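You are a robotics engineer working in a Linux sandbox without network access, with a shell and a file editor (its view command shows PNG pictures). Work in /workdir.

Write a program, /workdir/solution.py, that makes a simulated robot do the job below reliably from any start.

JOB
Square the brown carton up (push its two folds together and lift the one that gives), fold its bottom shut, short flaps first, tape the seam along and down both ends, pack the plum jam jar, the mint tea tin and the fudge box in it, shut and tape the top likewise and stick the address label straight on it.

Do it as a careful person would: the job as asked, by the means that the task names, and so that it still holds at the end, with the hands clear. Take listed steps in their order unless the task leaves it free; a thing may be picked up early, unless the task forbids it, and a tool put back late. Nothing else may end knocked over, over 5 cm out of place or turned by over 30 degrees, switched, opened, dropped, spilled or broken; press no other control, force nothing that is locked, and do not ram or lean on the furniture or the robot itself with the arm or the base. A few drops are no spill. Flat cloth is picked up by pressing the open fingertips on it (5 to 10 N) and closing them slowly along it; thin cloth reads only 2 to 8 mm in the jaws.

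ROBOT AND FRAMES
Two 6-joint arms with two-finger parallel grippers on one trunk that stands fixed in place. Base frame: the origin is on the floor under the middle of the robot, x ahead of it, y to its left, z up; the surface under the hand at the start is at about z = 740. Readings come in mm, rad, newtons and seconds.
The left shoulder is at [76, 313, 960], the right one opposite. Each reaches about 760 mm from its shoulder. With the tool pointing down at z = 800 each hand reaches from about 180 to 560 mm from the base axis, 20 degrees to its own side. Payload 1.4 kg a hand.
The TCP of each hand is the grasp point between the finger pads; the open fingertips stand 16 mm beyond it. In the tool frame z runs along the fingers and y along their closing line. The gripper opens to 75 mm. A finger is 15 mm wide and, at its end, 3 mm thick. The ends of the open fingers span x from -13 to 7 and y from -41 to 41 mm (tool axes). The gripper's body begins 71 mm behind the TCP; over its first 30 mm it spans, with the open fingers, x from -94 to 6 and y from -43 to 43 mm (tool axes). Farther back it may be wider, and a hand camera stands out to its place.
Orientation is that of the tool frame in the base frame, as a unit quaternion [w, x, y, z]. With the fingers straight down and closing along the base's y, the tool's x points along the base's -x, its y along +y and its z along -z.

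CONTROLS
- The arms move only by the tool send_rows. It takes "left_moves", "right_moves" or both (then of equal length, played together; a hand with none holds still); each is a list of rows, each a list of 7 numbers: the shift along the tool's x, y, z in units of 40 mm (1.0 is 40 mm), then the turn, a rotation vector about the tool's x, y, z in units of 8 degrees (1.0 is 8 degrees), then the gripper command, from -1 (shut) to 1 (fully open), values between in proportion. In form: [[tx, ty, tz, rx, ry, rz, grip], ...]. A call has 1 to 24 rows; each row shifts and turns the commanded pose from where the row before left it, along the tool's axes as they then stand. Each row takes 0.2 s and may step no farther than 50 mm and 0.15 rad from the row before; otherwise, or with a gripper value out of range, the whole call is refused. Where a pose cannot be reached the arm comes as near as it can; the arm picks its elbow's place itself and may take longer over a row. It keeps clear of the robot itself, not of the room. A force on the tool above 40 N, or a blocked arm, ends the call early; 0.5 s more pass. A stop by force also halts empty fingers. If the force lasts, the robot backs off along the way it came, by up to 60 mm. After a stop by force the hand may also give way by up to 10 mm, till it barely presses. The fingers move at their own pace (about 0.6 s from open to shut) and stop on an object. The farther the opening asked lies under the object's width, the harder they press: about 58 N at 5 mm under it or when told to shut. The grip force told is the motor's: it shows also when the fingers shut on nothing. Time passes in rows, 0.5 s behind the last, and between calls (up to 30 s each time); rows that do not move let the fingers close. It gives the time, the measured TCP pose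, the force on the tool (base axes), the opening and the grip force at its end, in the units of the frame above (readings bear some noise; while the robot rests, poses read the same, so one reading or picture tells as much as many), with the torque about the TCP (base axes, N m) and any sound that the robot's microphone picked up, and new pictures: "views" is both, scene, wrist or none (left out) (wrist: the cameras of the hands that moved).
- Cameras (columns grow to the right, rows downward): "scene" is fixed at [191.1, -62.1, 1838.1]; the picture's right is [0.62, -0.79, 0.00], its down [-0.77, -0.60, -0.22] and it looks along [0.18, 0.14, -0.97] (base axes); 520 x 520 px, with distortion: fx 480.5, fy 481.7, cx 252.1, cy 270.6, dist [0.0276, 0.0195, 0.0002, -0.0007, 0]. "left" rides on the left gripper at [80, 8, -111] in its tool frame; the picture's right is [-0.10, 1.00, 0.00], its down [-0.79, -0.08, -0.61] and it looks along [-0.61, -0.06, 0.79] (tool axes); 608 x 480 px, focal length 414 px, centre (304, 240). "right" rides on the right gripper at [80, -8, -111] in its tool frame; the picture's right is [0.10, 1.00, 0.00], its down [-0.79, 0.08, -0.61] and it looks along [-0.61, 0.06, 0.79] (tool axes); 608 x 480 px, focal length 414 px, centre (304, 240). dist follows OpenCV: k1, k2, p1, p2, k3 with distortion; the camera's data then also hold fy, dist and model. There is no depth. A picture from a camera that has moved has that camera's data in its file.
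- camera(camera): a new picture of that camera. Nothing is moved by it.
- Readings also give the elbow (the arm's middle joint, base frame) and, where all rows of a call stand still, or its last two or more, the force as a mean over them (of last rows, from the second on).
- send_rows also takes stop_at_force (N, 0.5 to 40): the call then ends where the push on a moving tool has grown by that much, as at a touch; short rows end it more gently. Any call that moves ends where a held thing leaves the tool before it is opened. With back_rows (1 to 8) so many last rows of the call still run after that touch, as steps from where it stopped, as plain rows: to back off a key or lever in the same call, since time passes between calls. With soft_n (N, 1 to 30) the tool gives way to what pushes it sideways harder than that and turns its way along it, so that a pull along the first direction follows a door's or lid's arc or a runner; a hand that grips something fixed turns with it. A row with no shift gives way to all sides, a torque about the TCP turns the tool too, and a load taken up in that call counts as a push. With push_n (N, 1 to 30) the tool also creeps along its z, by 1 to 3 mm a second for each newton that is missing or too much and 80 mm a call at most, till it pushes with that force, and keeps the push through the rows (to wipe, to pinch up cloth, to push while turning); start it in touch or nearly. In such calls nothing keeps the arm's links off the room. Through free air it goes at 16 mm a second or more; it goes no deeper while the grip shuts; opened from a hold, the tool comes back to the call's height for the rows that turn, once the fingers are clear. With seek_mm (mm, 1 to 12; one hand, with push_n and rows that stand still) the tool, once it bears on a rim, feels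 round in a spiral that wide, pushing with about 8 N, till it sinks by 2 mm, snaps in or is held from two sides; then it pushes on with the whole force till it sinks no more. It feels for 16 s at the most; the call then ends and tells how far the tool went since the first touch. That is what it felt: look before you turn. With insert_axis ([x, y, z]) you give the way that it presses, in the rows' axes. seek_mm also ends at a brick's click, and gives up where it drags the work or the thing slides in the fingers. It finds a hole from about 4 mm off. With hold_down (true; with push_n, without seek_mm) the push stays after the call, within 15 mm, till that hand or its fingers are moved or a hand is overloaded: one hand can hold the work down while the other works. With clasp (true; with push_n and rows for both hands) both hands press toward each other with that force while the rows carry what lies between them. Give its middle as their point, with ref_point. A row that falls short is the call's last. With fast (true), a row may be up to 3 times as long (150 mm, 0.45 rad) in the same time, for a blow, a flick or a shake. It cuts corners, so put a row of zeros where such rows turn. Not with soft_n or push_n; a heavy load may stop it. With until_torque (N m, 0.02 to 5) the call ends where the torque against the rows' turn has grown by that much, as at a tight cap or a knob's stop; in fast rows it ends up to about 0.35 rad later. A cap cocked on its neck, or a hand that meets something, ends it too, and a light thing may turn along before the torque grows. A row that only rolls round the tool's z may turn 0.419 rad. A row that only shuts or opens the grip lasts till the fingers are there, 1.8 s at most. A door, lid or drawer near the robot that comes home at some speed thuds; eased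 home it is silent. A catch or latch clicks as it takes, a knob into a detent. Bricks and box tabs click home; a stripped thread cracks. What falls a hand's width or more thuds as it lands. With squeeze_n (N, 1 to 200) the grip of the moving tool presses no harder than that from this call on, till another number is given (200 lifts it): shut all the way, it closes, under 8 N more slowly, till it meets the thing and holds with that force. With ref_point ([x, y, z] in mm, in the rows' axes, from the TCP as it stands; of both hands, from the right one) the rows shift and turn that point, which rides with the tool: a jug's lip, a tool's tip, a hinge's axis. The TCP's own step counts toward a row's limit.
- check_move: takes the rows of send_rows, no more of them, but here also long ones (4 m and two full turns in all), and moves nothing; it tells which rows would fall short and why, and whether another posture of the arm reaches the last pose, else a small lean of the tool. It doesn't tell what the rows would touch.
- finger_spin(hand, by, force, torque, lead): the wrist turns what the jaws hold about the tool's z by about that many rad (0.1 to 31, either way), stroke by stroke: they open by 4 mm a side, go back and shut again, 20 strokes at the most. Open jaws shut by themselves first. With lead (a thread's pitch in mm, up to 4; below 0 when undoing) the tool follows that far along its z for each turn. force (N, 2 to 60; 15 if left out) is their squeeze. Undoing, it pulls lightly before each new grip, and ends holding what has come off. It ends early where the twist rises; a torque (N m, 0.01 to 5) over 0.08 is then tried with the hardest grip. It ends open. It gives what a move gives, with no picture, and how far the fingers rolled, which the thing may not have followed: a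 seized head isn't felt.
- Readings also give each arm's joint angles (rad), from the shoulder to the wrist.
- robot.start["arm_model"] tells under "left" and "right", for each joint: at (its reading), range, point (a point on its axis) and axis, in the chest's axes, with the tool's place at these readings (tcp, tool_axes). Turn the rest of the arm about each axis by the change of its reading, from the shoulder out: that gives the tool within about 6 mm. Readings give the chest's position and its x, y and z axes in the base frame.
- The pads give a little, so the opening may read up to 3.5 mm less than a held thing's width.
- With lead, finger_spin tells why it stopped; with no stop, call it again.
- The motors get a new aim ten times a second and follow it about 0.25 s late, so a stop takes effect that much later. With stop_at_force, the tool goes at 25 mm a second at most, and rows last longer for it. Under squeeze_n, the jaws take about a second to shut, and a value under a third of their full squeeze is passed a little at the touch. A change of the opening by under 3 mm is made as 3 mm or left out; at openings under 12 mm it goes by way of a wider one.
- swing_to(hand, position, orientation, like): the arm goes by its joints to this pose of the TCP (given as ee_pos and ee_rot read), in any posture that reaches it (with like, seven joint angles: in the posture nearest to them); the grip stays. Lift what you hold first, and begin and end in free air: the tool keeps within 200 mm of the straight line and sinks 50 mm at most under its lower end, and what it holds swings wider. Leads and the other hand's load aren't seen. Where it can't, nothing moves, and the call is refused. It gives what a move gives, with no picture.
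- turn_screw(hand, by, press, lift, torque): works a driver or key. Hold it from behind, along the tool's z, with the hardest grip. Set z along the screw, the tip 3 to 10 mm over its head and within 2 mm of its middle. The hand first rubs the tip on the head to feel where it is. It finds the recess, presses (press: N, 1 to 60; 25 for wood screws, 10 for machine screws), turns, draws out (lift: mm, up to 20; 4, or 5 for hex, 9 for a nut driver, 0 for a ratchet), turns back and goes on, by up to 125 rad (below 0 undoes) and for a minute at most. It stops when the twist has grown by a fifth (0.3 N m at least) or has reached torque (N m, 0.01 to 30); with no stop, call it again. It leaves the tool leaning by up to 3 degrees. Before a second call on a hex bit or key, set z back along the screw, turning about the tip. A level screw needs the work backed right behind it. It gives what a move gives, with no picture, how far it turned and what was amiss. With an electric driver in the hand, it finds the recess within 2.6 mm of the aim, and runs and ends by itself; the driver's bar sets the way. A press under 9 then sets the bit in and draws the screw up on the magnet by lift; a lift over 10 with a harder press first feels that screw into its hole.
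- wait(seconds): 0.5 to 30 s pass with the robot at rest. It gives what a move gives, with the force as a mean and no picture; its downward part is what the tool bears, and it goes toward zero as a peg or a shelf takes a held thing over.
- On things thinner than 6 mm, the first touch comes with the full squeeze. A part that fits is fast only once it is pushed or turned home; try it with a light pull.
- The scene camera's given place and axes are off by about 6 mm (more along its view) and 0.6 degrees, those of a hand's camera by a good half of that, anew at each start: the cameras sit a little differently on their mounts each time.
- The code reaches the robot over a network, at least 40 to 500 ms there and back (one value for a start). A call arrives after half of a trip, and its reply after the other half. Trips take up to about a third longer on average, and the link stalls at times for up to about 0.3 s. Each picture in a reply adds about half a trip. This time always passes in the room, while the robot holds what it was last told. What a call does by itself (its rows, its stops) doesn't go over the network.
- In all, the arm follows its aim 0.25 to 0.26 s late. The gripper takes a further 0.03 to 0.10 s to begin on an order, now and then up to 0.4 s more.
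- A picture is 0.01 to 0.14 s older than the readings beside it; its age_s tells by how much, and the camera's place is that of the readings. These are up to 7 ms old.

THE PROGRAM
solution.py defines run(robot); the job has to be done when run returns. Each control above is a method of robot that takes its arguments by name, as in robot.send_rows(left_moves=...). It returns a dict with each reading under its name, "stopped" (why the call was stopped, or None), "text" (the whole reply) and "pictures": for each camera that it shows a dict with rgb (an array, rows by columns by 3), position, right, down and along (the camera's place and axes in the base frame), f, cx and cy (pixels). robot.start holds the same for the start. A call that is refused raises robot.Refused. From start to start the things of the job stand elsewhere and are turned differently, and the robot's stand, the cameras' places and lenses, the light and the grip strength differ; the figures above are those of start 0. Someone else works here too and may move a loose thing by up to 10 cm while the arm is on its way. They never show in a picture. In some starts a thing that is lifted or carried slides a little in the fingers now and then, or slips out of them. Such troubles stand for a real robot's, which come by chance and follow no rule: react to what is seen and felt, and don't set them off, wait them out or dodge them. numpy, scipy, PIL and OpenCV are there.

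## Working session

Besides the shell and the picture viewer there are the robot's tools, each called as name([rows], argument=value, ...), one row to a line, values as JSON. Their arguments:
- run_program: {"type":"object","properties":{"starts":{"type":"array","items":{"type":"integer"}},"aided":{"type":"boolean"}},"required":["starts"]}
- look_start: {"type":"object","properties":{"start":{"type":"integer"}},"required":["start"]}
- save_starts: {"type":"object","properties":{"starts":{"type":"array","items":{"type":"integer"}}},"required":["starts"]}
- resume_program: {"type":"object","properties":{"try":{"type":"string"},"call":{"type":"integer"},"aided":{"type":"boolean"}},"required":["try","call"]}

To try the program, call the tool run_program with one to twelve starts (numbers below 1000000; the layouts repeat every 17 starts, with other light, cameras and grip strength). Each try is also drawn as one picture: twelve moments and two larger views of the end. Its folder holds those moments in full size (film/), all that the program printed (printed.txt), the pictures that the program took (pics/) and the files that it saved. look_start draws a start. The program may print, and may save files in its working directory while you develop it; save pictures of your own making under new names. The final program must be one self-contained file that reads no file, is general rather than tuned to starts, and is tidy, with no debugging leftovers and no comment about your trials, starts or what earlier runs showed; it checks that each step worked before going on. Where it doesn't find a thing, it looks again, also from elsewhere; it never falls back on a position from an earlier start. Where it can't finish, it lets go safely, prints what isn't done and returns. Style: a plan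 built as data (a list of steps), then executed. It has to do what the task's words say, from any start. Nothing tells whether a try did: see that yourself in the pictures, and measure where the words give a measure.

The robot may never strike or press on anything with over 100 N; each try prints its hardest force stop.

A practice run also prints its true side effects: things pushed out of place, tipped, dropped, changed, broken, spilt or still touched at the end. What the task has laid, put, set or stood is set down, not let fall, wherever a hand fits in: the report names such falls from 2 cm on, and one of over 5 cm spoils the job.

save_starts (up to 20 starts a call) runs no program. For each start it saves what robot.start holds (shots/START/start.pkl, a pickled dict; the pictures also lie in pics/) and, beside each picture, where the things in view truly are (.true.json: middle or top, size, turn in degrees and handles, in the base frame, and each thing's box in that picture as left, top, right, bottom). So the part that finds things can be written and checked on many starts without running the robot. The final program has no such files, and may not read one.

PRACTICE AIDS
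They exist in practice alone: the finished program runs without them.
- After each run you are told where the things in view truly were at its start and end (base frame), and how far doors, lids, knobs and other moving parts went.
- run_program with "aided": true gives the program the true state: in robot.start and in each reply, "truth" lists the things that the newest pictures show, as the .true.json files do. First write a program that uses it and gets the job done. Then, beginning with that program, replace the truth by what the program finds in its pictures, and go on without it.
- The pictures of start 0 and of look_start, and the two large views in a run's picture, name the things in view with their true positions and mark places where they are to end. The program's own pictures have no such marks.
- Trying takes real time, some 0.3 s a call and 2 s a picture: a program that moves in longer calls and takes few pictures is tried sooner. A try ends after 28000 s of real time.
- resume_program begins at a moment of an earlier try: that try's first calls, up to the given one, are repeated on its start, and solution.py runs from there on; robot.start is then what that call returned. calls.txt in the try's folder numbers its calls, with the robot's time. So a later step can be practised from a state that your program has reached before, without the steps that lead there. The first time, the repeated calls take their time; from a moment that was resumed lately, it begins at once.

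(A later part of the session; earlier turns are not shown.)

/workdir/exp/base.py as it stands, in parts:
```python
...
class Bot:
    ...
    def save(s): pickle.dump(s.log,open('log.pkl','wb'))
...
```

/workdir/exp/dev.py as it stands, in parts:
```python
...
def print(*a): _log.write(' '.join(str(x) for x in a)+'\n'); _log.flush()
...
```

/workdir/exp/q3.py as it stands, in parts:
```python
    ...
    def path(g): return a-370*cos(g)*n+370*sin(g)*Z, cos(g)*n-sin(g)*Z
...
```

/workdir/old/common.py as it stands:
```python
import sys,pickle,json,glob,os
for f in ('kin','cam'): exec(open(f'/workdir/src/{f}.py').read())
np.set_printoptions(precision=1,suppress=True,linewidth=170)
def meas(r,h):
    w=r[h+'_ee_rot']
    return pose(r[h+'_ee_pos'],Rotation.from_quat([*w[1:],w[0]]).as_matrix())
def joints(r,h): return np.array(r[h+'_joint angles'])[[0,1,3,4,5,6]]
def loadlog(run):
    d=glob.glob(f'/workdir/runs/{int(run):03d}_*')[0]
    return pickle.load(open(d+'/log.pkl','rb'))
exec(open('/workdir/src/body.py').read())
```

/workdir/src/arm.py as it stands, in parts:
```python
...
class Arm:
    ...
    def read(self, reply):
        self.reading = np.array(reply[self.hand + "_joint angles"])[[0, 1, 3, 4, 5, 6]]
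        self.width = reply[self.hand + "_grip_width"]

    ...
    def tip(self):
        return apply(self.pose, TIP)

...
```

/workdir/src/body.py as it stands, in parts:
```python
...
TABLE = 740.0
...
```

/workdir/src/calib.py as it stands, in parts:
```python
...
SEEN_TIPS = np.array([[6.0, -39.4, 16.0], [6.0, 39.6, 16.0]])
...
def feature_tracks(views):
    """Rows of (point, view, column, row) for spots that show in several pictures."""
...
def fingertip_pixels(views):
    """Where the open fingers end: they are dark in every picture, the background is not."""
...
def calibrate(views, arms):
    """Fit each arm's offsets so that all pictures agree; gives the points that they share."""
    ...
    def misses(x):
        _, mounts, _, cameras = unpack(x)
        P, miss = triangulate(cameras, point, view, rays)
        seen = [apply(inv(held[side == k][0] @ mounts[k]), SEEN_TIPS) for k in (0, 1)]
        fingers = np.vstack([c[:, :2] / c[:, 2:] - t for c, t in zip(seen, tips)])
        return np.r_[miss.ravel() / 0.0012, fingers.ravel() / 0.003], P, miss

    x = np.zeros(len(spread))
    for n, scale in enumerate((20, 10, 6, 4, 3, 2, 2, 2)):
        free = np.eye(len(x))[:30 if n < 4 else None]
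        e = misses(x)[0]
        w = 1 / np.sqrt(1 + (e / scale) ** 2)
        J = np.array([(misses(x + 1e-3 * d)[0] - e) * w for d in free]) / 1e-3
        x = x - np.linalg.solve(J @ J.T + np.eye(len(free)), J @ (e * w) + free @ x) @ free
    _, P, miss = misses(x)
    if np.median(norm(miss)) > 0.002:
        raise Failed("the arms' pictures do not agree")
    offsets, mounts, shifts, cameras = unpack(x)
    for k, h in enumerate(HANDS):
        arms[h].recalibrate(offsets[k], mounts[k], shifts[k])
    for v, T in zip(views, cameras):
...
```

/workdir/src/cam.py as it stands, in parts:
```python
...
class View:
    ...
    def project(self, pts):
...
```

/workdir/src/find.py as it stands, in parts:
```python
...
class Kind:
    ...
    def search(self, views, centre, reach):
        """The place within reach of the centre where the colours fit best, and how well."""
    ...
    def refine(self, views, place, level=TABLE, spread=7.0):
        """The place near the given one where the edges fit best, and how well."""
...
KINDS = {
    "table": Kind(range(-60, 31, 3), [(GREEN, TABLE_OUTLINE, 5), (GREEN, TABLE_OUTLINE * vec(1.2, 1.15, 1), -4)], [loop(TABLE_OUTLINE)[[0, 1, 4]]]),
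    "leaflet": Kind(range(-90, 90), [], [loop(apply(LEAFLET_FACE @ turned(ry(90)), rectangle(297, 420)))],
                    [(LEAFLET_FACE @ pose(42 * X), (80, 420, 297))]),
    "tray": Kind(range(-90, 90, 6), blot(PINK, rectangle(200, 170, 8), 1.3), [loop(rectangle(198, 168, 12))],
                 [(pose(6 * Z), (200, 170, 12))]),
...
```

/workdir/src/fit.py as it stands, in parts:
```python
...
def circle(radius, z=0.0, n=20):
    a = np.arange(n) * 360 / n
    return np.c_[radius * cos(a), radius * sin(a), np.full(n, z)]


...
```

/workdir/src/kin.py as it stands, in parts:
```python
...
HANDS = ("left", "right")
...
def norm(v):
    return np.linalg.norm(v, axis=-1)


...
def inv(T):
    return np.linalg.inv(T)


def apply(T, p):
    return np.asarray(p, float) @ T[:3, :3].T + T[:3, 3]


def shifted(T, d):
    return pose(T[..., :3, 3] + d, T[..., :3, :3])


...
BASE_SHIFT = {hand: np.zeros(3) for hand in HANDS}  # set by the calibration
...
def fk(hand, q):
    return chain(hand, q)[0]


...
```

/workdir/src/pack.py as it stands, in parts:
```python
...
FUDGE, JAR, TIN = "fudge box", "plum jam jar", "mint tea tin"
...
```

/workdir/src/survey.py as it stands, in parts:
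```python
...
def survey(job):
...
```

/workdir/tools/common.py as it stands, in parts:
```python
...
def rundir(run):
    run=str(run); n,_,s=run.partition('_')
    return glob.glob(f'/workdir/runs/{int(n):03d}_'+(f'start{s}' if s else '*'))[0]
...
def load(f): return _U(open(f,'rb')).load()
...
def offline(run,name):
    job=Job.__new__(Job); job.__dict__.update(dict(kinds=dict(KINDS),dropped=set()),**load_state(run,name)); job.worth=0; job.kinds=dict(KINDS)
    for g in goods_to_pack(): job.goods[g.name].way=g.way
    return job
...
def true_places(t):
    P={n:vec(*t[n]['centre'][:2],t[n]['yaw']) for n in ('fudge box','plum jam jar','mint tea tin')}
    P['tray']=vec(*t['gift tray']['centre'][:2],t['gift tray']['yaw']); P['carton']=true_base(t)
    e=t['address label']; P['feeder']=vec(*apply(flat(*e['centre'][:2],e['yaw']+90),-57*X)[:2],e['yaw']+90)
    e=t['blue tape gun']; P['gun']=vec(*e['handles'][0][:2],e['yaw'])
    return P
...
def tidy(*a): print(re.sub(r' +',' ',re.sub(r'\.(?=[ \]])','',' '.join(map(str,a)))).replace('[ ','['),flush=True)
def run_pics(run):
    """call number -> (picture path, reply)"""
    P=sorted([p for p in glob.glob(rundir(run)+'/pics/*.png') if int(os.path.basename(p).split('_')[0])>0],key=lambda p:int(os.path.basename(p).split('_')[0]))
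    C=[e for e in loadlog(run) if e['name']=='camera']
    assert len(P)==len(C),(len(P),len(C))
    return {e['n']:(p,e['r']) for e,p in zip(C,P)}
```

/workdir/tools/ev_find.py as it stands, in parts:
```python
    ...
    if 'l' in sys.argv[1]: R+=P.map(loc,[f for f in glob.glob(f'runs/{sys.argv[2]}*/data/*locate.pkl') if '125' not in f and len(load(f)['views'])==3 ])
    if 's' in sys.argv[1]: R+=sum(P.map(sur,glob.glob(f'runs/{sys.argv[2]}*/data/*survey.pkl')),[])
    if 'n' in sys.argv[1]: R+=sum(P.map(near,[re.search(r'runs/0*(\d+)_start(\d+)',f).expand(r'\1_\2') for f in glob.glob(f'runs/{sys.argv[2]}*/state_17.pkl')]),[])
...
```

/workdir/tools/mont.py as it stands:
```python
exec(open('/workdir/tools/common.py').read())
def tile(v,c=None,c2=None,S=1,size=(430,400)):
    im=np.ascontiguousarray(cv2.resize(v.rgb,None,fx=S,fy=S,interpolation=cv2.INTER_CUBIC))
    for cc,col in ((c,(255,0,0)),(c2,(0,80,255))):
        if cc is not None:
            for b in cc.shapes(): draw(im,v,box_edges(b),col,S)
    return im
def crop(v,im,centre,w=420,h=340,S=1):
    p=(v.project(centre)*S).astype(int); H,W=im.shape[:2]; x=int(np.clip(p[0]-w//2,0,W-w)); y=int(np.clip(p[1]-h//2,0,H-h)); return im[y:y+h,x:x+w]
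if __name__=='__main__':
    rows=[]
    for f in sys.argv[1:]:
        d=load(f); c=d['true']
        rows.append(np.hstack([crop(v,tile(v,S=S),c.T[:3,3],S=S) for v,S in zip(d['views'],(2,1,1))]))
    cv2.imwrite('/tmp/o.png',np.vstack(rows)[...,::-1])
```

```bash
cd /workdir && cat src/kin.py src/cam.py; cat /tmp/cal.py; cat tools/common.py; cat exp/aid.py
```

```text
import collections
import contextlib
import itertools
import re

import cv2
import numpy as np
from scipy.ndimage import uniform_filter
from scipy.spatial.distance import cdist
from scipy.spatial.transform import Rotation

# ---------------------------------------------------------------- geometry (mm, degrees)

X, Y, Z = np.eye(3)
HANDS = ("left", "right")
OTHER = {"left": "right", "right": "left"}
FINGERS_DOWN = np.diag([-1.0, 1.0, -1.0])


class Failed(Exception):
    """A step could not be done."""


class Blocked(Failed):
    """No free way was found; nothing has moved."""


def can(plan, *args):
    with contextlib.suppress(Failed):
        plan(*args)
        return True
    return False


def vec(*a):
    return np.array(a, float)


def norm(v):
    return np.linalg.norm(v, axis=-1)


def unit(v):
    v = np.asarray(v, float)
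    return v / norm(v)[..., None]


def sin(deg):
    return np.sin(np.radians(deg))


def cos(deg):
    return np.cos(np.radians(deg))


def bearing(v):
    return np.degrees(np.arctan2(v[1], v[0]))


def wrap(deg, period=360.0):
    return (deg + period / 2) % period - period / 2


def about(k, rad):
    """Rotation matrices about the k-th axis."""
    c, s = np.cos(rad), np.sin(rad)
    i, j = (k + 1) % 3, (k + 2) % 3
    R = np.zeros(np.shape(rad) + (3, 3))
    R[..., k, k] = 1
    R[..., i, i] = R[..., j, j] = c
    R[..., i, j], R[..., j, i] = -s, s
    return R


def rx(deg):
    return about(0, np.radians(deg))


def ry(deg):
    return about(1, np.radians(deg))


def rz(deg):
    return about(2, np.radians(deg))


def rotvec(R):
    return np.degrees(Rotation.from_matrix(R).as_rotvec())


def from_rotvec(deg):
    return Rotation.from_rotvec(np.radians(deg)).as_matrix()


def pose(p=(0, 0, 0), R=np.eye(3)):
    p = np.asarray(p, float)
    T = np.zeros(np.broadcast_shapes(p.shape[:-1], R.shape[:-2]) + (4, 4))
    T[..., :3, :3], T[..., :3, 3], T[..., 3, 3] = R, p, 1
    return T


def flat(x, y, yaw=0.0, z=0.0):
    return pose(np.stack(np.broadcast_arrays(x, y, z), -1), rz(yaw))


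def inv(T):
    return np.linalg.inv(T)


def apply(T, p):
    return np.asarray(p, float) @ T[:3, :3].T + T[:3, 3]


def shifted(T, d):
    return pose(T[..., :3, 3] + d, T[..., :3, :3])


def blend(A, B, s):
    return pose(A[:3, 3] * (1 - s) + B[:3, 3] * s,
                A[:3, :3] @ from_rotvec(s * rotvec(A[:3, :3].T @ B[:3, :3])))


def gap(A, B):
    """Distance and angle between two poses."""
    return norm(A[:3, 3] - B[:3, 3]), norm(rotvec(A[:3, :3].T @ B[:3, :3]))


def turned(R):
    return pose((0, 0, 0), R)


def axes_zx(z, x):
    z = unit(z)
    x = unit(x - z * np.sum(x * z, -1, keepdims=True))
    return np.stack([x, np.cross(z, x), z], -1)


def down(yaw=0.0, lean=0.0, roll=0.0):
    """Fingers down; lean swings the tips towards yaw, roll turns the hand about its fingers."""
    return rz(yaw) @ ry(-np.asarray(lean)) @ rz(roll) @ FINGERS_DOWN


def grid(*values):
    """All combinations of the values, one array for each."""
    if min(map(len, values)) == 0:
        raise Failed("no way to do it is left")
    return np.array(list(itertools.product(*values)), float).T


def nearest(options, wish, scale=1.0):
    return options[np.argsort(norm((options - wish) * scale), kind="stable")]


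# ---------------------------------------------------------------- arm model (joints in rad)

SIDE = {"left": -1.0, "right": 1.0}
LOW = vec(-2.583, -1.536, 0.035, -1.536, 0.035, -2.059)
HIGH = vec(3.019, 2.059, 3.054, 1.536, 3.107, 2.059)
STIFFNESS = vec(80, 80, 80, 10, 10, 10)
UPPER, FORE, FORE_UP, WRIST, REACH, CRANK = 264.0, 245.0, 60.0, 74.0, 166.3, 44.0
TOOL_AT_ZERO = np.column_stack([-Z, Y, X])
BASE_SHIFT = {hand: np.zeros(3) for hand in HANDS}  # set by the calibration


def arm_base(hand):
    return vec(60.0, -300.0 * SIDE[hand], 960.0) + BASE_SHIFT[hand]


def chain(hand, q):
    """Tool pose, a point on each joint's axis, and each axis."""
    s, q = SIDE[hand], np.moveaxis(q, -1, 0)
    R1 = about(2, s * q[0])
    shoulder = arm_base(hand) + R1 @ (20.0 * X)
    elbow = shoulder + R1 @ about(1, q[1]) @ (UPPER * Z)
    pitch = q[1] + q[2] - np.pi / 2
    wrist = elbow + R1 @ about(1, pitch) @ vec(FORE, 0, FORE_UP)
    R4 = R1 @ about(1, pitch + q[3])
    centre = wrist + R4 @ (WRIST * X)
    R = R4 @ about(2, -s * (q[4] - np.pi / 2)) @ about(0, s * q[5]) @ TOOL_AT_ZERO
    across = R1[..., 1]
    points = np.stack([0 * centre + arm_base(hand), shoulder, elbow, wrist, centre, centre], -2)
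    axes = np.stack([s * R1[..., 2], across, across, across, -s * R4[..., 2], s * R[..., 2]], -2)
    return pose(centre + R @ vec(CRANK, 0, REACH), R), points, axes


def fk(hand, q):
    return chain(hand, q)[0]


def ik(hand, T):
    """Joint angles of the elbow-up posture; beyond reach the elbow comes out straight."""
    s, R = SIDE[hand], T[..., :3, :3]
    w = T[..., :3, 3] - R @ vec(CRANK, 0, REACH) - arm_base(hand)
    a = np.arctan2(w[..., 1], w[..., 0])
    M = about(2, -a) @ R @ TOOL_AT_ZERO.T
    pitch = np.arctan2(-M[..., 2, 0], M[..., 0, 0])
    pitch = pitch + 2 * np.pi * (pitch < -np.pi / 2)
    r = norm(w[..., :2]) - 20.0 - WRIST * np.cos(pitch)
    h = w[..., 2] + WRIST * np.sin(pitch)
    d, fore = np.hypot(r, h), np.hypot(FORE, FORE_UP)
    q2 = np.arctan2(r, h) - np.arccos(np.clip((UPPER**2 + d * d - fore**2) / (2 * UPPER * d), -1, 1))
    q3 = np.arccos(np.clip((d * d - UPPER**2 - fore**2) / (2 * UPPER * fore), -1, 1)) + np.arctan2(FORE_UP, FORE)
    return np.stack([s * a, q2, q3, pitch - q2 - q3 + np.pi / 2,
                     np.pi / 2 - s * np.arcsin(np.clip(M[..., 1, 0], -1, 1)),
                     s * np.arctan2(-M[..., 1, 2], M[..., 1, 1])], -1)


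def margin(q):
    """How far the joints stand inside their ranges and the arm's stretch."""
    return np.minimum(np.minimum(q - LOW, HIGH - q).min(-1), q[..., 2] - 0.45)


def torques(hand, q, force, point):
    _, p, a = chain(hand, q)
    lever = (np.asarray(point)[..., None, :] - p) / 1000.0
    return np.sum(a * np.cross(lever, np.asarray(force)[..., None, :]), -1)


def give(hand, T, direction):
    """By how many mm the fingertips yield to a newton."""
    return 1000 * np.sum(torques(hand, ik(hand, T), direction, T[..., :3, 3]) ** 2 / STIFFNESS, -1)


def loaded(hand, T, force, point=(-3.0, 0.0, 16.0)):
    """The aim with which the soft arm stands at T while it exerts force at a point of the tool."""
    q = ik(hand, T)
    return fk(hand, q + torques(hand, q, force, T[..., :3, :3] @ point + T[..., :3, 3]) / STIFFNESS)

# ---------------------------------------------------------------- cameras


JAW_OUTLINE = ((8, 18, 3), (-12, 18, 3), (8, -52, 24), (-96, -52, 24))


class View:
    """One picture with the camera that took it."""

    hand = tint = edges = None

    def __init__(self, pic):
        self.rgb = np.asarray(pic["rgb"])
        self.K = np.array([[pic["f"], 0, pic["cx"]], [0, pic.get("fy", pic["f"]), pic["cy"]], [0, 0, 1.0]])
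        self.dist = np.array(pic.get("dist", np.zeros(5)), float)
        u, _, vt = np.linalg.svd(np.column_stack([pic["right"], pic["down"], pic["along"]]))
        self.T = pose(pic["position"], u @ vt)
        self.mask = np.ones(self.rgb.shape[:2], np.uint8)  # 0 where the robot is in the way

    def mask_points(self, points):
        cv2.fillConvexPoly(self.mask, cv2.convexHull(self.project(points).astype(np.int32)), 0)

    def mask_jaws(self, opening, pad=4.0):
        for s in (1, -1):
            corners = [(x, s * (opening / 2 + y), z) for x, z, thick in JAW_OUTLINE for y in (-pad, thick + pad)]
            self.mask_points(apply(self.T @ inv(self.held), corners) - pad * self.T[:3, 1])
        self.mask[-105:] = 0

    def mask_balls(self, balls):
        for ball, (x, y, depth) in zip(balls, apply(inv(self.T), balls[:, :3])):
            if depth > 0.6 * np.hypot(x, y):
                radius = self.K[0, 0] * (ball[3] + 5) * norm(vec(x, y, depth)) / depth**2
                cv2.circle(self.mask, self.project(ball[:3]).astype(int).tolist(), int(radius), 0, -1)

    def project(self, pts):
        c = apply(inv(self.T), pts)
        z = np.maximum(c[..., 2], 1.0)
        x, y = c[..., 0] / z, c[..., 1] / z
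        k1, k2, p1, p2, k3 = self.dist
        r2 = np.minimum(x * x + y * y, 1.5)
        g = 1 + r2 * (k1 + r2 * (k2 + r2 * k3))
        xd = x * g + 2 * p1 * x * y + p2 * (r2 + 2 * x * x)
        yd = y * g + p1 * (r2 + 2 * y * y) + 2 * p2 * x * y
        return np.stack([self.K[0, 0] * xd + self.K[0, 2] - 0.5, self.K[1, 1] * yd + self.K[1, 2] - 0.5], -1)

    def rays(self, px):
        px = np.asarray(px, float)
        n = cv2.undistortPoints((px + 0.5).reshape(-1, 1, 2), self.K, self.dist).reshape(px.shape)
        return np.concatenate([n, np.ones(px.shape[:-1] + (1,))], -1) @ self.T[:3, :3].T

    def on_level(self, px, z):
        d = self.rays(px)
        return self.T[:3, 3] + d * ((z - self.T[2, 3]) / d[..., 2])[..., None]

    def sample(self, pts, img=None, border=0):
        px = self.project(pts).astype(np.float32)
        return cv2.remap(self.rgb if img is None else img, px[..., 0], px[..., 1], cv2.INTER_LINEAR,
                         borderValue=border)
exec(open('/workdir/tools/mont.py').read().split("if __name__")[0])
import inspect
src=open('/workdir/src/calib.py').read()
src=src.replace("    _, P, miss = misses(x)\n","    e, P, miss = misses(x); globals().update(LX=x,LE=e,LM=miss,LV=view,LP=P,LPT=point)\n").replace("tracks = feature_tracks(views)","tracks = cached(views)").replace("        x = x - np.linalg","        COST.append(int(np.log1p((e/2)**2).sum()*4+x@x))\n        x = x - np.linalg")
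exec(src)
def cached(views):
    f=f'/tmp/tr_{run}.pkl'
    if not os.path.exists(f):
        for v in views: v.T=shifted(fk(v.hand,v.reading),-BASE_SHIFT[v.hand])@v.held
        pickle.dump(feature_tracks(views),open(f,'wb'))
    return pickle.load(open(f,'rb'))
for run in eval(sys.argv[1]):
    COST=[]; job=offline(run,'1'); V=job.views[:-1]; P=calibrate(V,job.arms); low=P[(abs(P[:,2]-TABLE)<15)]
    tidy(run,COST,'tips',LE[-8:],'med',round(1e3*np.median(norm(LM)),2),'plane',np.median(low[:,2]-TABLE).round(1))
    tidy('   L',LX[:15]); tidy('   R',LX[15:30]); tidy('   n',np.bincount(LV,minlength=22),'play',abs(LX[30:].reshape(-1,6)).max(1).round().astype(int))
import sys,pickle,json,glob,os,time
_src=''.join(open('/workdir/'+f).read() for f in open('/workdir/src/ORDER').read().split())
exec(_src)
np.set_printoptions(precision=1,suppress=True,linewidth=170)
def meas(r,h):
    w=r[h+'_ee_rot']
    return pose(r[h+'_ee_pos'],Rotation.from_quat([*w[1:],w[0]]).as_matrix())
def joints(r,h): return np.array(r[h+'_joint angles'])[[0,1,3,4,5,6]]
def rundir(run):
    run=str(run); n,_,s=run.partition('_')
    return glob.glob(f'/workdir/runs/{int(n):03d}_'+(f'start{s}' if s else '*'))[0]
def loadlog(run): return pickle.load(open(rundir(run)+'/log.pkl','rb'))
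def _cls(n): return globals()[n]
class _U(pickle.Unpickler):
    def persistent_load(s,p): return _cls
def load_state(run,name):
    d=_U(open(rundir(run)+f'/state_{name}.pkl','rb')).load()[1]
    BASE_SHIFT.update(d.get('_base',{h:np.zeros(3) for h in HANDS})); return d
def load(f): return _U(open(f,'rb')).load()
TRUTH=pickle.load(open('/workdir/tools/truth.pkl','rb'))
def offline(run,name):
    job=Job.__new__(Job); job.__dict__.update(dict(kinds=dict(KINDS),dropped=set()),**load_state(run,name)); job.worth=0; job.kinds=dict(KINDS)
    for g in goods_to_pack(): job.goods[g.name].way=g.way
    return job
def pic_view(job,path):
    from PIL import Image
    j=json.load(open(path[:-4]+'.json')); j['rgb']=np.array(Image.open(path).convert('RGB')); v=View(j); h=path[:-4].split('_')[-1]; v.tint=job.tints[h]
    if h=='scene': return v
    r=pickle.load(open('/workdir/shots/0/start.pkl','rb')); a=job.arms[h]; v.hand=h; v.held=inv(meas(r,h))@View(r['pictures'][h]).T
    v.reading=ik(h,shifted(v.T@inv(v.held),BASE_SHIFT[h])); v.T=fk(h,v.reading+a.offset)@v.held@a.mount; v.mask_jaws(OPEN)
    return v
def draw(im,v,segs,col=(255,0,0),S=1):
    for a,b in np.reshape(segs,(-1,2,3)):
        P=np.linspace(a,b,6); ok=apply(inv(v.T),P)[:,2]>20
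        if ok.sum()>1: cv2.polylines(im,[(((v.project(P[ok])+.5)*S-.5)*16).astype(np.int32)],False,col,1,cv2.LINE_AA,4)
    return im
def box_edges(b):
    c=apply(b.T,grid((-1,1),(-1,1),(-1,1)).T*b.half)
    return np.array([(c[i],c[j]) for i in range(8) for j in range(i) if bin(i^j).count('1')==1])
def true_base(t):
    """place (x,y,yaw) of the flat carton's lower wall"""
    W={'brown carton':(0,0),'brown carton back wall':(0,-150),'brown carton left wall':(0,35),'brown carton right wall':(0,-185)}
    yaw=t['brown carton inside']['yaw']+90; n=[k for k in W if k in t][0]
    return vec(*(np.array(t[n]['centre'][:2])-rz(yaw)[:2,:2]@W[n]),yaw)
def survey85(s):
    d=load_state(f'85_{s}','survey')
    for v in d['views']+[d['scene']]:
        if v.hand and not hasattr(v,'held'): v.held=inv(fk(v.hand,v.reading))@v.told
        v.mask=np.ones(v.rgb.shape[:2],np.uint8)
        if v.hand: v.mask_jaws(v.opening); v.mask_balls(v.covers[0].balls)
        else: v.mask_points(apply(CHEST.T,LATTICE*CHEST.half)); v.mask_balls(np.vstack(d['parked']))
    for h in ('left','right',None):
        W=[v for v in d['views']+[d['scene']] if v.hand==h]; t=table_tint(W)
        for v in W: v.tint=t
    return d
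def true_places(t):
    P={n:vec(*t[n]['centre'][:2],t[n]['yaw']) for n in ('fudge box','plum jam jar','mint tea tin')}
    P['tray']=vec(*t['gift tray']['centre'][:2],t['gift tray']['yaw']); P['carton']=true_base(t)
    e=t['address label']; P['feeder']=vec(*apply(flat(*e['centre'][:2],e['yaw']+90),-57*X)[:2],e['yaw']+90)
    e=t['blue tape gun']; P['gun']=vec(*e['handles'][0][:2],e['yaw'])
    return P
def job85(s):
    f=f'/tmp/job85_{s}.pkl'; d=survey85(s); job=Job.__new__(Job); job.__dict__.update(d); job.worth=0; job.kinds=dict(KINDS); job.dropped=set(); job.places={}; job.taping_places={}; job.goods={g.name:g for g in goods_to_pack()}; job.gun_in_hand=inv(TAPING_GRASP)
    if not os.path.exists(f):
        V=d['views']; pickle.dump(dict(table=KINDS['table'].refine(V,KINDS['table'].search(V+[d['scene']],(550,-150),400)[0])[0],leaflet=leaflet_place(d['points'],V)),open(f,'wb'))
    P=pickle.load(open(f,'rb')); P.update(true_places(d['t0'])); job.put('tray',P['tray'])
    for n,p in P.items(): job.put(n,p)
    del job.things['unexplored']; job.expect(lying(P['carton'],2)); return job
def why(job,f,*a):
    job.worth=0
    try: f(job,*a); return '%4.1f'%job.worth
    except Failed as e:
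        import traceback; tb=[t.name for t in traceback.extract_tb(e.__traceback__)]; return ' '+[t for t in tb if t.startswith(('plan_','need_'))][-1][5:8]
def layout(s,name='2'):
    for f in sorted(glob.glob(f'/workdir/runs/*_start*/state_{name}.pkl'),reverse=True):
        r,st=re.search(r'runs/(\d+)_start(\d+)',f).groups()
        if int(st)%17==s and int(r)>=91: job=offline(f'{r}_{st}',name); job.tag=f'{r}_{st}'; return job
    job=job85(s); job.tag=f'85_{s}'; return job
def tidy(*a): print(re.sub(r' +',' ',re.sub(r'\.(?=[ \]])','',' '.join(map(str,a)))).replace('[ ','['),flush=True)
def run_pics(run):
    """call number -> (picture path, reply)"""
    P=sorted([p for p in glob.glob(rundir(run)+'/pics/*.png') if int(os.path.basename(p).split('_')[0])>0],key=lambda p:int(os.path.basename(p).split('_')[0]))
    C=[e for e in loadlog(run) if e['name']=='camera']
    assert len(P)==len(C),(len(P),len(C))
    return {e['n']:(p,e['r']) for e,p in zip(C,P)}

# ---- truth stand-ins and data collection
DRY_=lambda: globals().get('DRY')
def all_truth(job):
    t={x['name']:x for x in job.robot.start.get('truth',[])}
    for e in job.robot.log:
        for x in e['r'].get('truth',[]): t[x['name']]=x
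    return t
def recent_truth(job,n):
    return {x['name']:x for e in job.robot.log[-n:] for x in e['r'].get('truth',[])}
def true_carton(t,old=None):
    W=['front','right','back','left']; fl=np.zeros(8) if old is None else old[1].copy(); sh=2.0 if old is None else old[0]; A=[];B=[]
    for n,e in t.items():
        w=n.split()[2:]
        if not n.startswith('brown carton') or 'now' not in e: continue
        if w[1]=='wall': sh=180-e['now'] if w[0]=='back' else e['now']
        else: fl[W.index(w[0])+4*(w[1]=='top')]=e['now']
    S=Carton(np.eye(4),sh,fl).shapes()
    for n,e in t.items():
        w=n.split()[2:]
        if not n.startswith('brown carton') or w==['inside']: continue
        k=0 if not w else W.index(w[0])+{'wall':0,'bottom':4,'top':8}[w[1]]
        A.append(S[k].T[:3,3]); B.append(e['centre'])
        if 'axis' in e and k>3: A.append(Carton(np.eye(4),sh,fl).frames()[k,:3,3]); B.append(e['pivot'])
    A,B=np.array(A),np.array(B,float); R=Rotation.align_vectors(B-B.mean(0),A-A.mean(0))[0].as_matrix()
    return pose(B.mean(0)-R@A.mean(0),R),sh,fl
def carton_of(job,t):
    T,sh,fl=true_carton(t,getattr(job,'_tc',None)); job._tc=(sh,fl)
    V=[Carton(T,sh,fl),Carton(T@turned(rx(180)),180-sh,fl[[6,5,4,7,2,1,0,3]])]
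    V+=[Carton(c.T@turned(rz(180)),c.shear,c.flaps[[2,3,0,1,6,7,4,5]]) for c in V]
    return min(V,key=lambda c:gap(c.T,job.carton.T)[1])
def cstr(c): return ' '.join(f"at {c.T[:3,3].round()} x{(c.T[:3,0]*100).round()} z{(c.T[:3,2]*100).round()} sh{c.shear:.0f} fl{c.flaps.astype(int)}".replace('.','').split())
def peek(job,cams=('scene',),say=True):
    t={}
    for c in cams: t.update(truth(job,c))
    c=carton_of(job,t)
    if say: print('  ',job.robot.n,cstr(c))
    return c
def keep(job,kind,**d):
    os.makedirs('data',exist_ok=True)
    with open(f'data/{job.robot.n:04d}_{kind}.pkl','wb') as f: _P(f).dump(dict(d,step=getattr(job,'_what',''),things=job.things,places=dict(job.places),poses={h:a.pose for h,a in job.arms.items()}))
def true_places(t):
    P={n:vec(*t[n]['centre'][:2],t[n]['yaw']) for n in (FUDGE,JAR,TIN) if n in t}
    if 'gift tray' in t: P['tray']=vec(*t['gift tray']['centre'][:2],t['gift tray']['yaw'])
    if 'address label' in t: e=t['address label']; P['feeder']=vec(*apply(flat(*e['centre'][:2],e['yaw']+90),-57*X)[:2],e['yaw']+90)
    if 'blue tape gun' in t: e=t['blue tape gun']; P['gun']=vec(*e['handles'][0][:2],e['yaw'])
    return P
def miss(job,name):
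    p=true_places(all_truth(job)).get(name)
    if p is None or name not in job.places: return ''
    e=job.places[name]-p; e[2]=wrap(e[2],180)*(name not in(JAR,TIN)); return e
def _logged(f):
    def g(job,*a,**k):
        r=f(job,*a,**k); name=[x for x in a if isinstance(x,str) and x in KINDS][0]
        if f.__name__=='locate' and len(a[1])<5: keep(job,'locate',views=a[1],name=name,truth=all_truth(job),ok=r,centre=a[2])
        e=miss(job,name)
        if not r or len(e) and abs(e).max()>4: print('    ',job.robot.n,f.__name__,name,r,job.places.get(name),'err',e)
        return r
    return g
locate,see_near=_logged(locate),_logged(see_near)
_look=Body.look
def look(job,camera):
    v=_look(job,camera); job.robot.views=job.robot.__dict__.get('views',[])[-4:]+[v]; return v
Body.look=look
_see_carton,_see_gun,_see_goods,_shows=see_carton,see_gun_in_hand,see_goods_in_hand,tape_shows
def see_carton(job):
    if job.seen is job.carton and job.seen_at==job.moves: return
    e,n0,before=job.carton,job.robot.n,job.seen
    try: _see_carton(job)
    except Failed: keep(job,'lost',views=job.robot.views,expected=e,seen=before,truth=recent_truth(job,job.robot.n-n0)); raise
    t=recent_truth(job,job.robot.n-n0); c=job.carton; o=''; true=None
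    try:
        true=carton_of(job,t); d=(c.T[:3,3]-true.T[:3,3]); o=' | err %.0f %.0f° sh%.0f fl%s'%(norm(d),gap(c.T,true.T)[1],c.shear-true.shear,(c.flaps-true.flaps)[:4].astype(int))
        if norm(d)<3.5 and gap(c.T,true.T)[1]<2 and abs(c.shear-true.shear)<4 and abs(c.flaps-true.flaps)[:4].max()<6: o=''
    except Exception: pass
    keep(job,'carton',views=job.views,expected=e,seen=before,found=c,true=true,truth=t,holds=job.arms['right'].holds)
    print('    ',job.robot.n,' '.join(f"{c.T[:3,3].round()} y{wrap(bearing(c.T[:,1])-90,180):.0f} sh{c.shear:.0f} {c.flaps[:4].astype(int)}{o}".replace('.','').split()))
    for n,g in job.goods.items():
        if g.packed and n in t and n in job._what: print('      ',n,apply(inv(c.T),t[n]['centre']),'tilt',t[n].get('tilt'))
def tape_shows(job):
    r=_shows(job)
    if not r: print('     tape does not show')
    return r
def see_gun_in_hand(job):
    T=job.arms['right'].pose; n0=job.robot.n; _see_gun(job); G=T@job.gun_in_hand; t=recent_truth(job,job.robot.n-n0).get('blue tape gun')
    keep(job,'gunheld',views=job.robot.views[-3:],G=G,T=T,truth=t,carton=job.carton)
    if t:
        h,c=apply(inv(G),t['handles'][0][:3]),apply(inv(G),t['centre'])-(93.5,16,0); print('     gun',apply(inv(GUN_AS_TAKEN)@job.gun_in_hand,ROLLER)-ROLLER,'err',c+(c-h)*1.4)
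def see_goods_in_hand(job,hand,goods):
    T=job.arms[hand].pose; n0=job.robot.n; F0=T@inv(goods.grasp); _see_goods(job,hand,goods); F=T@inv(goods.grasp); t=recent_truth(job,job.robot.n-n0).get(goods.name)
    keep(job,'goodsheld',views=job.robot.views[-2:],name=goods.name,F=F0,found=F,T=T,truth=t,carton=job.carton); m=goods.size[2]/2*Z
    if t: print('     held',apply(inv(F0)@F,m)-m,'err',apply(inv(F),t['centre'])-m,'tilt',t.get('tilt'),round(np.degrees(np.arccos(F[2,2]))),'w',job.arms[hand].width)
_works=works
def works(job,step):
    n=[k for k,p in enumerate(PLAN) if p is step][0]
    if step.look and step.look.__name__=='see_carton': step=step._replace(look=see_carton)
    job._what=step.what; n0=job.robot.n; print(f'-- {n} {step.what}')
    ok=_works(job,step)
    if ok:
        job._next=n+1
        if n==1: keep(job,'survey',points=job.points,truth=all_truth(job))
        if job.robot.n>n0: mark(job,str(n+1))
    return ok
def main(job):
    job.sounds=[]
    try: carry_out(job,PLAN[getattr(job,'_next',0):globals().get('LAST',99)]); print('DONE')
    except Failed as e: print('GAVE UP',e); leave_off(job); print('LEFT OFF',job.left[0].what,e)
JOB=Job
```

```bash
cd /workdir && cat > /tmp/tip.py <<'E'
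exec(open('/workdir/tools/mont.py').read().split("if __name__")[0])
from PIL import Image
rows=[]
for run in ['96_120','97_150','98_160','98_159']:
    job=offline(run,'1'); V=job.views[:-1]; row=[]
    for h in HANDS:
        W=[v for v in V if v.hand==h]
        for v in W: v.T=shifted(fk(v.hand,v.reading),-BASE_SHIFT[v.hand])@v.held
        t=fingertip_pixels(W); b=np.sort([v.rgb.max(2) for v in W],0)[-2]
        im=np.dstack([b]*3).astype(np.uint8); e=W[0].project(apply(W[0].T@inv(W[0].held),SEEN_TIPS))
        for p in t: cv2.circle(im,p.round().astype(int).tolist(),3,(255,0,0),1)
        for p in e: cv2.circle(im,p.round().astype(int).tolist(),3,(0,255,0),1)
        row.append(im[200:400,100:520]); print(run,h,t.ravel(),e.ravel(),[round(v.opening,1) for v in W][:3] if hasattr(W[0],'opening') else '')
    rows.append(np.hstack(row))
Image.fromarray(np.vstack(rows)).save('/tmp/o.png')
E
python3 /tmp/tip.py
```

```text
96_120 left [203.9 201.4 426.7 184.6] [192.8 197.7 416.4 179.1] 
96_120 right [185.2 174.4 410.5 194.1] [193.2 182.1 415.6 201. ] 
97_150 left [199.4 200.4 411.  181.9] [191.  198.3 414.9 179.7] 
97_150 right [191.5 178.9 414.2 196.1] [189.8 177.2 413.8 196.6] 
98_160 left [192.4 211.4 415.1 193.4] [193.7 198.1 416.7 178.8] 
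98_160 right [195.4 165.4 426.3 184.6] [193.1 180.  415.3 198.5] 
98_159 left [204.3 203.9 427.9 183.9] [191.5 198.1 416.  178.8] 
98_159 right [190.1 177.1 416.  196.6] [192.8 175.5 417.7 194.4] 
```

View /tmp/o.png

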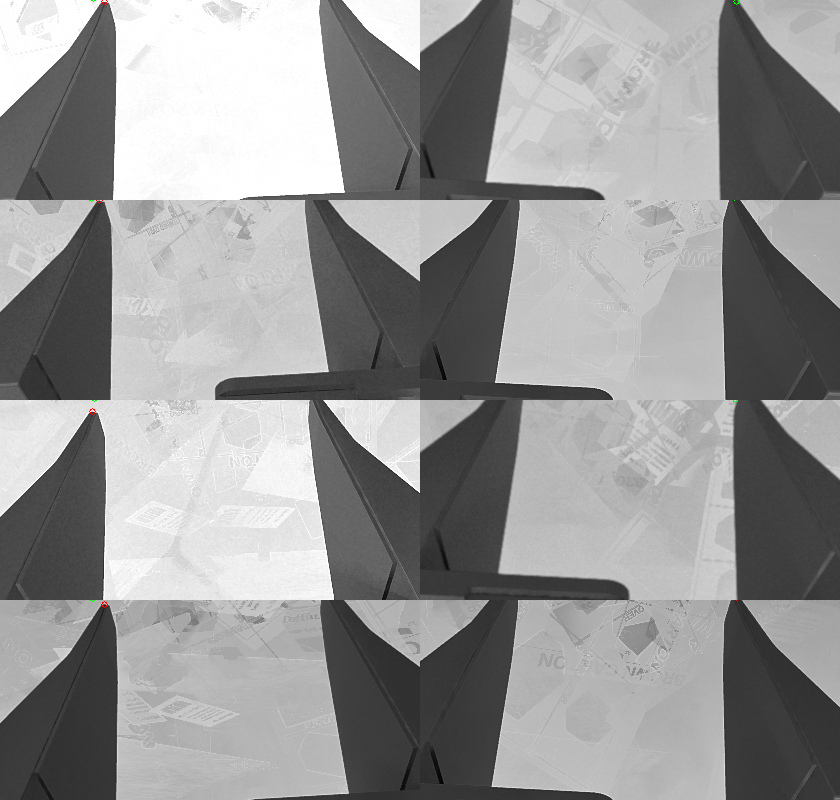

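```bash
cd /workdir && cat tools/par; cat > /tmp/cal2.py <<'E'
exec(open('/workdir/tools/mont.py').read().split("if __name__")[0])
src0=open('/workdir/src/calib.py').read()
src0=src0.replace("    _, P, miss = misses(x)\n","    e, P, miss = misses(x); globals().update(LX=x*spread,LE=e,LM=miss,LV=view,LP=P,LPT=point,LC=np.log1p((e/2)**2).sum()*4,LPR=x@x)\n").replace("tracks = feature_tracks(views)","tracks = cached(views)")
def cached(views):
    f=f'/tmp/tr_{run}.pkl'
    if not os.path.exists(f):
        for v in views: v.T=shifted(fk(v.hand,v.reading),-BASE_SHIFT[v.hand])@v.held
        pickle.dump(feature_tracks(views),open(f,'wb'))
    return pickle.load(open(f,'rb'))
VAR={'old':[], 'tips':[("        J = np.array","        w[-8:] = 1\n        J = np.array")]}
if os.path.exists('/tmp/var.py'): exec(open('/tmp/var.py').read())
for run in eval(sys.argv[1]):
  for name,subs in VAR.items():
    src=src0
    for a,b in subs: assert a in src,a; src=src.replace(a,b)
    exec(src)
    job=offline(run,'1'); V=job.views[:-1]
    for v in V: v.T=shifted(fk(v.hand,v.reading),-BASE_SHIFT[v.hand])@v.held
    t0=time.time(); P=calibrate(V,job.arms); low=P[(abs(P[:,2]-TABLE)<15)]; t0=time.time()-t0
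    t=load(glob.glob(rundir(run)+'/data/*survey.pkl')[0])['truth'] if glob.glob(rundir(run)+'/data/*survey.pkl') else None
    E=[]
    if t:
        tp=true_places(t)
        for n in ('carton','tray','gun',FUDGE,'feeder'):
            r,s=KINDS[n].refine(V,tp[n],TABLE+4*(n==FUDGE)); E.append((r-tp[n])[:2])
    pickle.dump(dict(x=LX,e=LE[-8:],plane=np.median(low[:,2]-TABLE),E=np.array(E),cost=LC,prior=LPR,med=np.median(norm(LM)),low=low,t=t0),open(f'/tmp/cal_{name}_{run}.pkl','wb'))
E
cat > /tmp/calrep.py <<'E'
import pickle,glob,sys,numpy as np
np.set_printoptions(precision=1,suppress=True,linewidth=170)
for name in sys.argv[1:]:
    F=sorted(glob.glob(f'/tmp/cal_{name}_*.pkl')); D=[pickle.load(open(f,'rb')) for f in F]; N=np.array([f.split(name+'_')[1][:-4] for f in F])
    pl=np.array([d['plane'] for d in D]); tip=np.array([abs(d['e']).max() for d in D]); G=[len(d['E'])>0 for d in D]; E=np.array([d['E'] for d in D if len(d['E'])]); dev=np.linalg.norm(E-np.median(E,0),axis=-1)
    print(name,len(D),'plane %.1f sd %.1f'%(np.median(pl),pl.std()),'tips max %.1f'%tip.max(),'cost %.0f prior %.0f'%(np.mean([d['cost'] for d in D]),np.mean([d['prior'] for d in D])),'t %.1f'%np.mean([d['t'] for d in D]),'bias',np.median(E,0).ravel(),'dev mean',dev.mean(0),'max',dev.max(0))
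    print('   bad',[(str(n),round(float(p),1),round(float(t),1)) for n,p,t in zip(N,pl,tip) if abs(p-np.median(pl))>2.5 or t>3],[(str(n),round(float(d),1)) for n,d in zip(N[G],np.median(dev,1)) if d>3])
    X=np.array([d['x'][:30].reshape(2,15) for d in D]).reshape(-1,15); print('   x mean',X.mean(0),'\n   x sd  ',X.std(0).round(2).tolist())
E
R=$(python3 -c "
import glob,re
print([re.search(r'runs/0*(\d+)_start(\d+)',f).expand(r'\1_\2') for f in sorted(glob.glob('runs/09[678]*/state_1.pkl'))])"); echo "$R" > /tmp/runs.txt; time tools/par /tmp/cal2.py "$R"; python3 /tmp/calrep.py old tips
```

```text
#!/bin/bash
# tools/par script.py 'list'  : runs the script on two halves of the list (S)
export OMP_NUM_THREADS=1; cd /workdir
python3 $1 "list($2)[::2]" > /tmp/1.txt 2>&1 & python3 $1 "list($2)[1::2]" > /tmp/2.txt 2>&1; wait; cat /tmp/1.txt /tmp/2.txt
old 36 plane 2.2 sd 2.4 tips max 16.3 cost 14598 prior 94 t 7.7 bias [-3.1 -2.2 -1.2  1.6  0.3 -0.1 -1.   1.  -0.8 -0.3] dev mean [2.4 3.6 2.7 2.6 1.8] max [8.9 8.5 8.5 9.4 6.7]
   bad [('96_119', 0.5, 3.1), ('96_120', 8.3, 15.7), ('96_127', -1.2, 2.8), ('96_130', 5.5, 16.3), ('96_132', 9.2, 4.9), ('97_143', 3.3, 3.8), ('97_146', 3.3, 3.3), ('97_150', -6.4, 6.2), ('98_153', 0.8, 4.1), ('98_154', 0.5, 15.4), ('98_160', 5.5, 5.2), ('98_165', 2.9, 9.0), ('98_169', 2.0, 3.5)] [('96_127', 3.0), ('97_150', 7.9), ('97_151', 4.5), ('98_153', 3.7), ('98_154', 3.9), ('98_160', 8.4)]
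   x mean [ 0.2  0.3  0.2 -0.4  0.3 -0.2 -0.   0.3 -1.5 -0.  -0.  -0.  -0.  -0.  -0. ] 
   x sd   [0.5, 0.51, 0.37, 2.53, 1.52, 2.09, 2.55, 2.52, 4.07, 0.29, 0.21, 0.22, 0.91, 2.74, 1.94]
tips 36 plane 2.1 sd 2.5 tips max 6.4 cost 14598 prior 103 t 1.8 bias [-3.2 -2.2 -1.1  1.7  0.2  0.2 -1.4  1.1 -0.9 -0.3] dev mean [2.4 3.7 2.7 2.3 1.8] max [7.9 8.2 8.9 7.3 6.7]
   bad [('96_120', 8.1, 6.4), ('96_127', -2.1, 2.0), ('96_132', 9.6, 1.2), ('97_150', -6.4, 3.5), ('98_154', -1.1, 3.5), ('98_160', 5.2, 2.4)] [('96_119', 3.0), ('96_120', 3.5), ('97_150', 7.5), ('97_151', 4.7), ('98_153', 3.4), ('98_160', 7.5)]
   x mean [ 0.2  0.3  0.2 -0.4  0.3 -0.3  0.1  0.4 -1.2 -0.  -0.  -0.  -0.  -0.  -0. ] 
   x sd   [0.49, 0.54, 0.38, 2.51, 1.53, 2.11, 2.5, 2.1, 4.01, 0.27, 0.21, 0.24, 0.83, 2.7, 1.77]
real	4m10.849s
user	8m12.009s
sys	0m2.383s
```

```bash
cd /workdir && cat > /tmp/k.py <<'E'
exec(open('/workdir/tools/common.py').read())
for run in ['96_120','96_132','97_150','98_160','98_159','98_154']:
    job=offline(run,'1'); V=job.views; d=pickle.load(open(f'/tmp/cal_tips_{run}.pkl','rb'))
    np.set_printoptions(precision=2)
    tidy(run,V[0].K[0],V[15].K[0],V[0].dist,V[0].held[:3,3],V[15].held[:3,3],'med',round(1e3*d['med'],2),'prior',round(d['prior']),'tips',d['e'].round(1)); tidy('   ',d['x'][:15].round(1),d['x'][15:30].round(1),'play rms',np.sqrt((d['x'][30:].reshape(-1,6)**2).mean(0)))
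E
python3 /tmp/k.py; sed -n 1,120p src/arm.py
```

```text
96_120 [414.2 0 304 ] [414.2 0 304 ] [0 0 0 0 0] [80.76 7.6 -110.14] [81.56 -7.43 -110.98] med 0.76 prior 360 tips [6.4 1.4 -0.4 -1.8 3 1.2 -1.4 0.2]
 [-0.4 -1.6 0.9 4.6 -3.6 2.5 -6.3 -1.8 -6.4 -0.4 0.3 0.8 1 -2.8 -2.2] [0 0 0.5 -3.1 -0.3 -4.6 2.4 1.4 -2 -0.4 -0.2 0.1 -1 2.8 2.2] play rms [0.22 0.27 0.16 0.21 0.15 0.17]
96_132 [414.2 0 304 ] [414.2 0 304 ] [0 0 0 0 0] [80.99 7.61 -110.47] [81.13 -7.63 -111.16] med 0.58 prior 74 tips [-0.5 -0.4 -0.2 0.3 0.6 1.2 -0.9 1.1]
 [0 -0.1 0.3 1.3 -0.6 0.8 4.2 0.2 -0.9 0.1 -0.4 -0.5 -0 0 0 ] [0 -1.3 0.9 -6.5 -0.8 0.6 -0.8 -1.1 -2.6 -0.4 -0.3 -0.2 -0 -0 0 ] play rms [0.09 0.07 0.07 0.09 0.09 0.07]
97_150 [414.2 0 304 ] [414.2 0 304 ] [0 0 0 0 0] [80.48 8.3 -109.86] [80.24 -7.61 -109.71] med 0.66 prior 242 tips [0.7 0.5 -3.5 3 -1.3 -1.4 -0.7 1.4]
 [0.2 1.9 -0.8 2.6 1.7 0.1 0.5 -1.1 -12.6 -0.4 -0.2 -0.4 -0.3 3.6 -0.5] [0 2 -0.7 -3 -0.8 2 1.7 0.1 -0.4 0.1 -0.5 -0.4 0.3 -3.6 0.5] play rms [0.14 0.11 0.18 0.17 0.18 0.13]
98_160 [414.2 0 304 ] [414.2 0 304 ] [0 0 0 0 0] [80.99 7.42 -110.37] [81.12 -7.29 -110.69] med 0.75 prior 171 tips [2.4 0.1 -0.8 -1.3 0.4 -0.2 0.6 -0.4]
 [1.8 -0.2 0.4 -3.2 0.9 2.8 -0.4 -3.7 -2.7 0.3 0.2 0.3 0.3 13.7 -2.2] [1.9 -0.6 0.4 0.1 -0.6 2.6 -2.6 3.5 5.7 -0.3 0 0.1 -0.3 -13.7 2.2] play rms [0.16 0.09 0.09 0.09 0.09 0.12]
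98_159 [414.2 0 304 ] [414.2 0 304 ] [0 0 0 0 0] [80.33 8.06 -109.61] [80.42 -8.22 -109.46] med 0.48 prior 82 tips [1 0.6 0.3 0.1 -0.3 -1.1 0.7 -1.3]
 [0.2 0.4 0.7 4.6 -0.1 0.2 -5.3 -0.9 -1.2 0.4 0.2 0.4 -0.1 0.2 -0.3] [0.2 0.2 0.1 -0.6 -0.1 -3 0.7 -0.8 1.3 -0.2 -0 -0.1 0.1 -0.2 0.3] play rms [0.13 0.08 0.06 0.08 0.1 0.09]
98_154 [414.2 0 304 ] [414.2 0 304 ] [0 0 0 0 0] [80.39 8.1 -110.4 ] [80.13 -7.87 -110.16] med 0.65 prior 226 tips [0.1 -3.2 -1.1 -3.5 0.2 -0.2 0.8 -0.1]
 [-0.4 0.1 0.5 3.6 -2.5 1.4 0.3 3.8 5.3 0.7 0.4 -0 0.2 -0.4 1.4] [-0.3 0.2 0.3 -3 -0.6 -3.8 -0.8 3 -1.8 -0.1 -0.1 0.1 -0.2 0.4 -1.4] play rms [0.2 0.12 0.18 0.11 0.15 0.19]

# ---------------------------------------------------------------- moving the arms

FRICTION_LAG = np.radians([0.25, 0.55, 0.54, 0.45, 0.42, 0.32])
ROWS_PER_CALL = 24
CAMERA_PLACE = vec(80, 0, -111)
SIGHT_ANGLE = 21.0
PARKED = vec(-0.52, -0.6, 2.0, 1.15, 0.87, -1.5)


class Arm:
    """One arm. Its aim and pose are true ones; its command is in terms of the motors' readings."""

    def __init__(self, hand, reply):
        self.hand = hand
        self.offset = np.zeros(6)
        self.mount = np.eye(4)
        self.trim = np.zeros(6)
        self.opening = OPEN
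        self.unload()
        self.read(reply)
        self.halt()

    def unload(self):
        self.holds, self.load, self.weight = None, NOTHING, (0.0, np.zeros(3))

    def read(self, reply):
        self.reading = np.array(reply[self.hand + "_joint angles"])[[0, 1, 3, 4, 5, 6]]
        self.width = reply[self.hand + "_grip_width"]

    def halt(self):
        """After a stop the command is about where the arm stands."""
        self.command, self.aim, self.unsure = fk(self.hand, self.reading), self.pose, True
        self.heading = np.zeros(6)

    def recalibrate(self, offset, mount, shift):
        aim, command = ik(self.hand, self.aim) - self.offset, ik(self.hand, self.command)
        self.offset, self.mount, BASE_SHIFT[self.hand] = offset, mount, shift
        self.aim, self.command = fk(self.hand, aim + offset), fk(self.hand, command)

    @property
    def q(self):
        return self.reading + self.offset

    @property
    def pose(self):
        return fk(self.hand, self.q)

    @property
    def tip(self):
        return apply(self.pose, TIP)

    def balls(self):
        return body(self.hand, self.q, self.width, self.load)

    def effort(self, point=TIP):
        """The force that the arm exerts at a point of the tool, from how far it trails its aim."""
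        arms = np.array([torques(self.hand, self.q, f, apply(self.pose, point)) for f in np.eye(3)]).T
        weight = 1 / (STIFFNESS * FRICTION_LAG)
        lag = ik(self.hand, self.aim) - self.q
        return np.linalg.lstsq(arms * weight[:, None], lag * STIFFNESS * weight, rcond=None)[0]

    def weigh(self):
        weight, middle = self.weight
        self.weight = weight + np.clip(self.effort(middle)[2], -weight / 2, weight / 2), middle

    def learn(self, share):
        """In free air, take a share of what the joints fall short into the coming commands."""
        short = ik(self.hand, self.aim) - self.q
        if np.abs(short).max() < 0.06:
            self.trim = np.clip(self.trim + share * short, -0.06, 0.06)

    def rows(self, aims, openings):
        """The rows that lead through the aims, leaning against the joints' friction."""
        rows = []
        for T, self.opening in zip(aims, openings):
            q = ik(self.hand, T)
            self.heading = np.clip(self.heading + (q - ik(self.hand, self.aim)) / 0.0015, -1, 1)
            sag = torques(self.hand, q, self.weight[0] * Z, apply(T, self.weight[1])) / STIFFNESS
            order = q - self.offset + self.heading * FRICTION_LAG + self.trim + sag
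            command = fk(self.hand, np.clip(order, LOW + 0.01, HIGH - 0.01))
            command = blend(self.command, command, 1 / max(*(gap(self.command, command) / vec(49, 8.5)), 1))
            D = inv(self.command) @ command
            rows.append([*(D[:3, 3] / 40).tolist(), *(rotvec(D[:3, :3]) / 8).tolist(), 2 * self.opening / OPEN - 1])
            self.command, self.aim = command, T
        return rows


class Body:
    """Both arms, the cameras, and what is known to stand in the way."""

    def __init__(self, robot):
        self.robot = robot
        self.arms = {h: Arm(h, robot.start) for h in HANDS}
        self.things = {"table": [TABLETOP]}
        self.rng = np.random.default_rng(0)
        self.worth, self.moves, self.sounds = 0.0, 0, []
        self.tints, self.scene_error = {}, np.eye(4)

    def call(self, name, **args):
        reply = getattr(self.robot, name)(**args)
        self.moves += name != "camera"
        self.sounds += re.findall(r"\w+", reply.get("heard") or "")
        if "left_joint angles" in reply:
            for arm in self.arms.values():
                arm.read(reply)
        return reply

    def shapes(self, but=()):
        return TRUNK + [s for name, parts in self.things.items() if name not in but for s in parts]

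    def move(self, step=25.0, turn=6.0, hold=0, opening=None, ramp=False, squeeze=None, **paths):
        """Lead one hand or both straight through their poses; with ramp the opening changes in step with them."""
        paths = {h: np.reshape(p, (-1, 4, 4)) for h, p in paths.items()}
        aims = {h: [self.arms[h].aim] for h in paths}
        for k in range(len(next(iter(paths.values())))):
            n = int(max(np.max(gap(aims[h][-1], paths[h][k]) / vec(step, turn)) for h in paths) - 1e-3) + 1
            for h in paths:
                aims[h] += [blend(aims[h][-1], paths[h][k], i / n) for i in range(1, n + 1)]
        openings = {}
```

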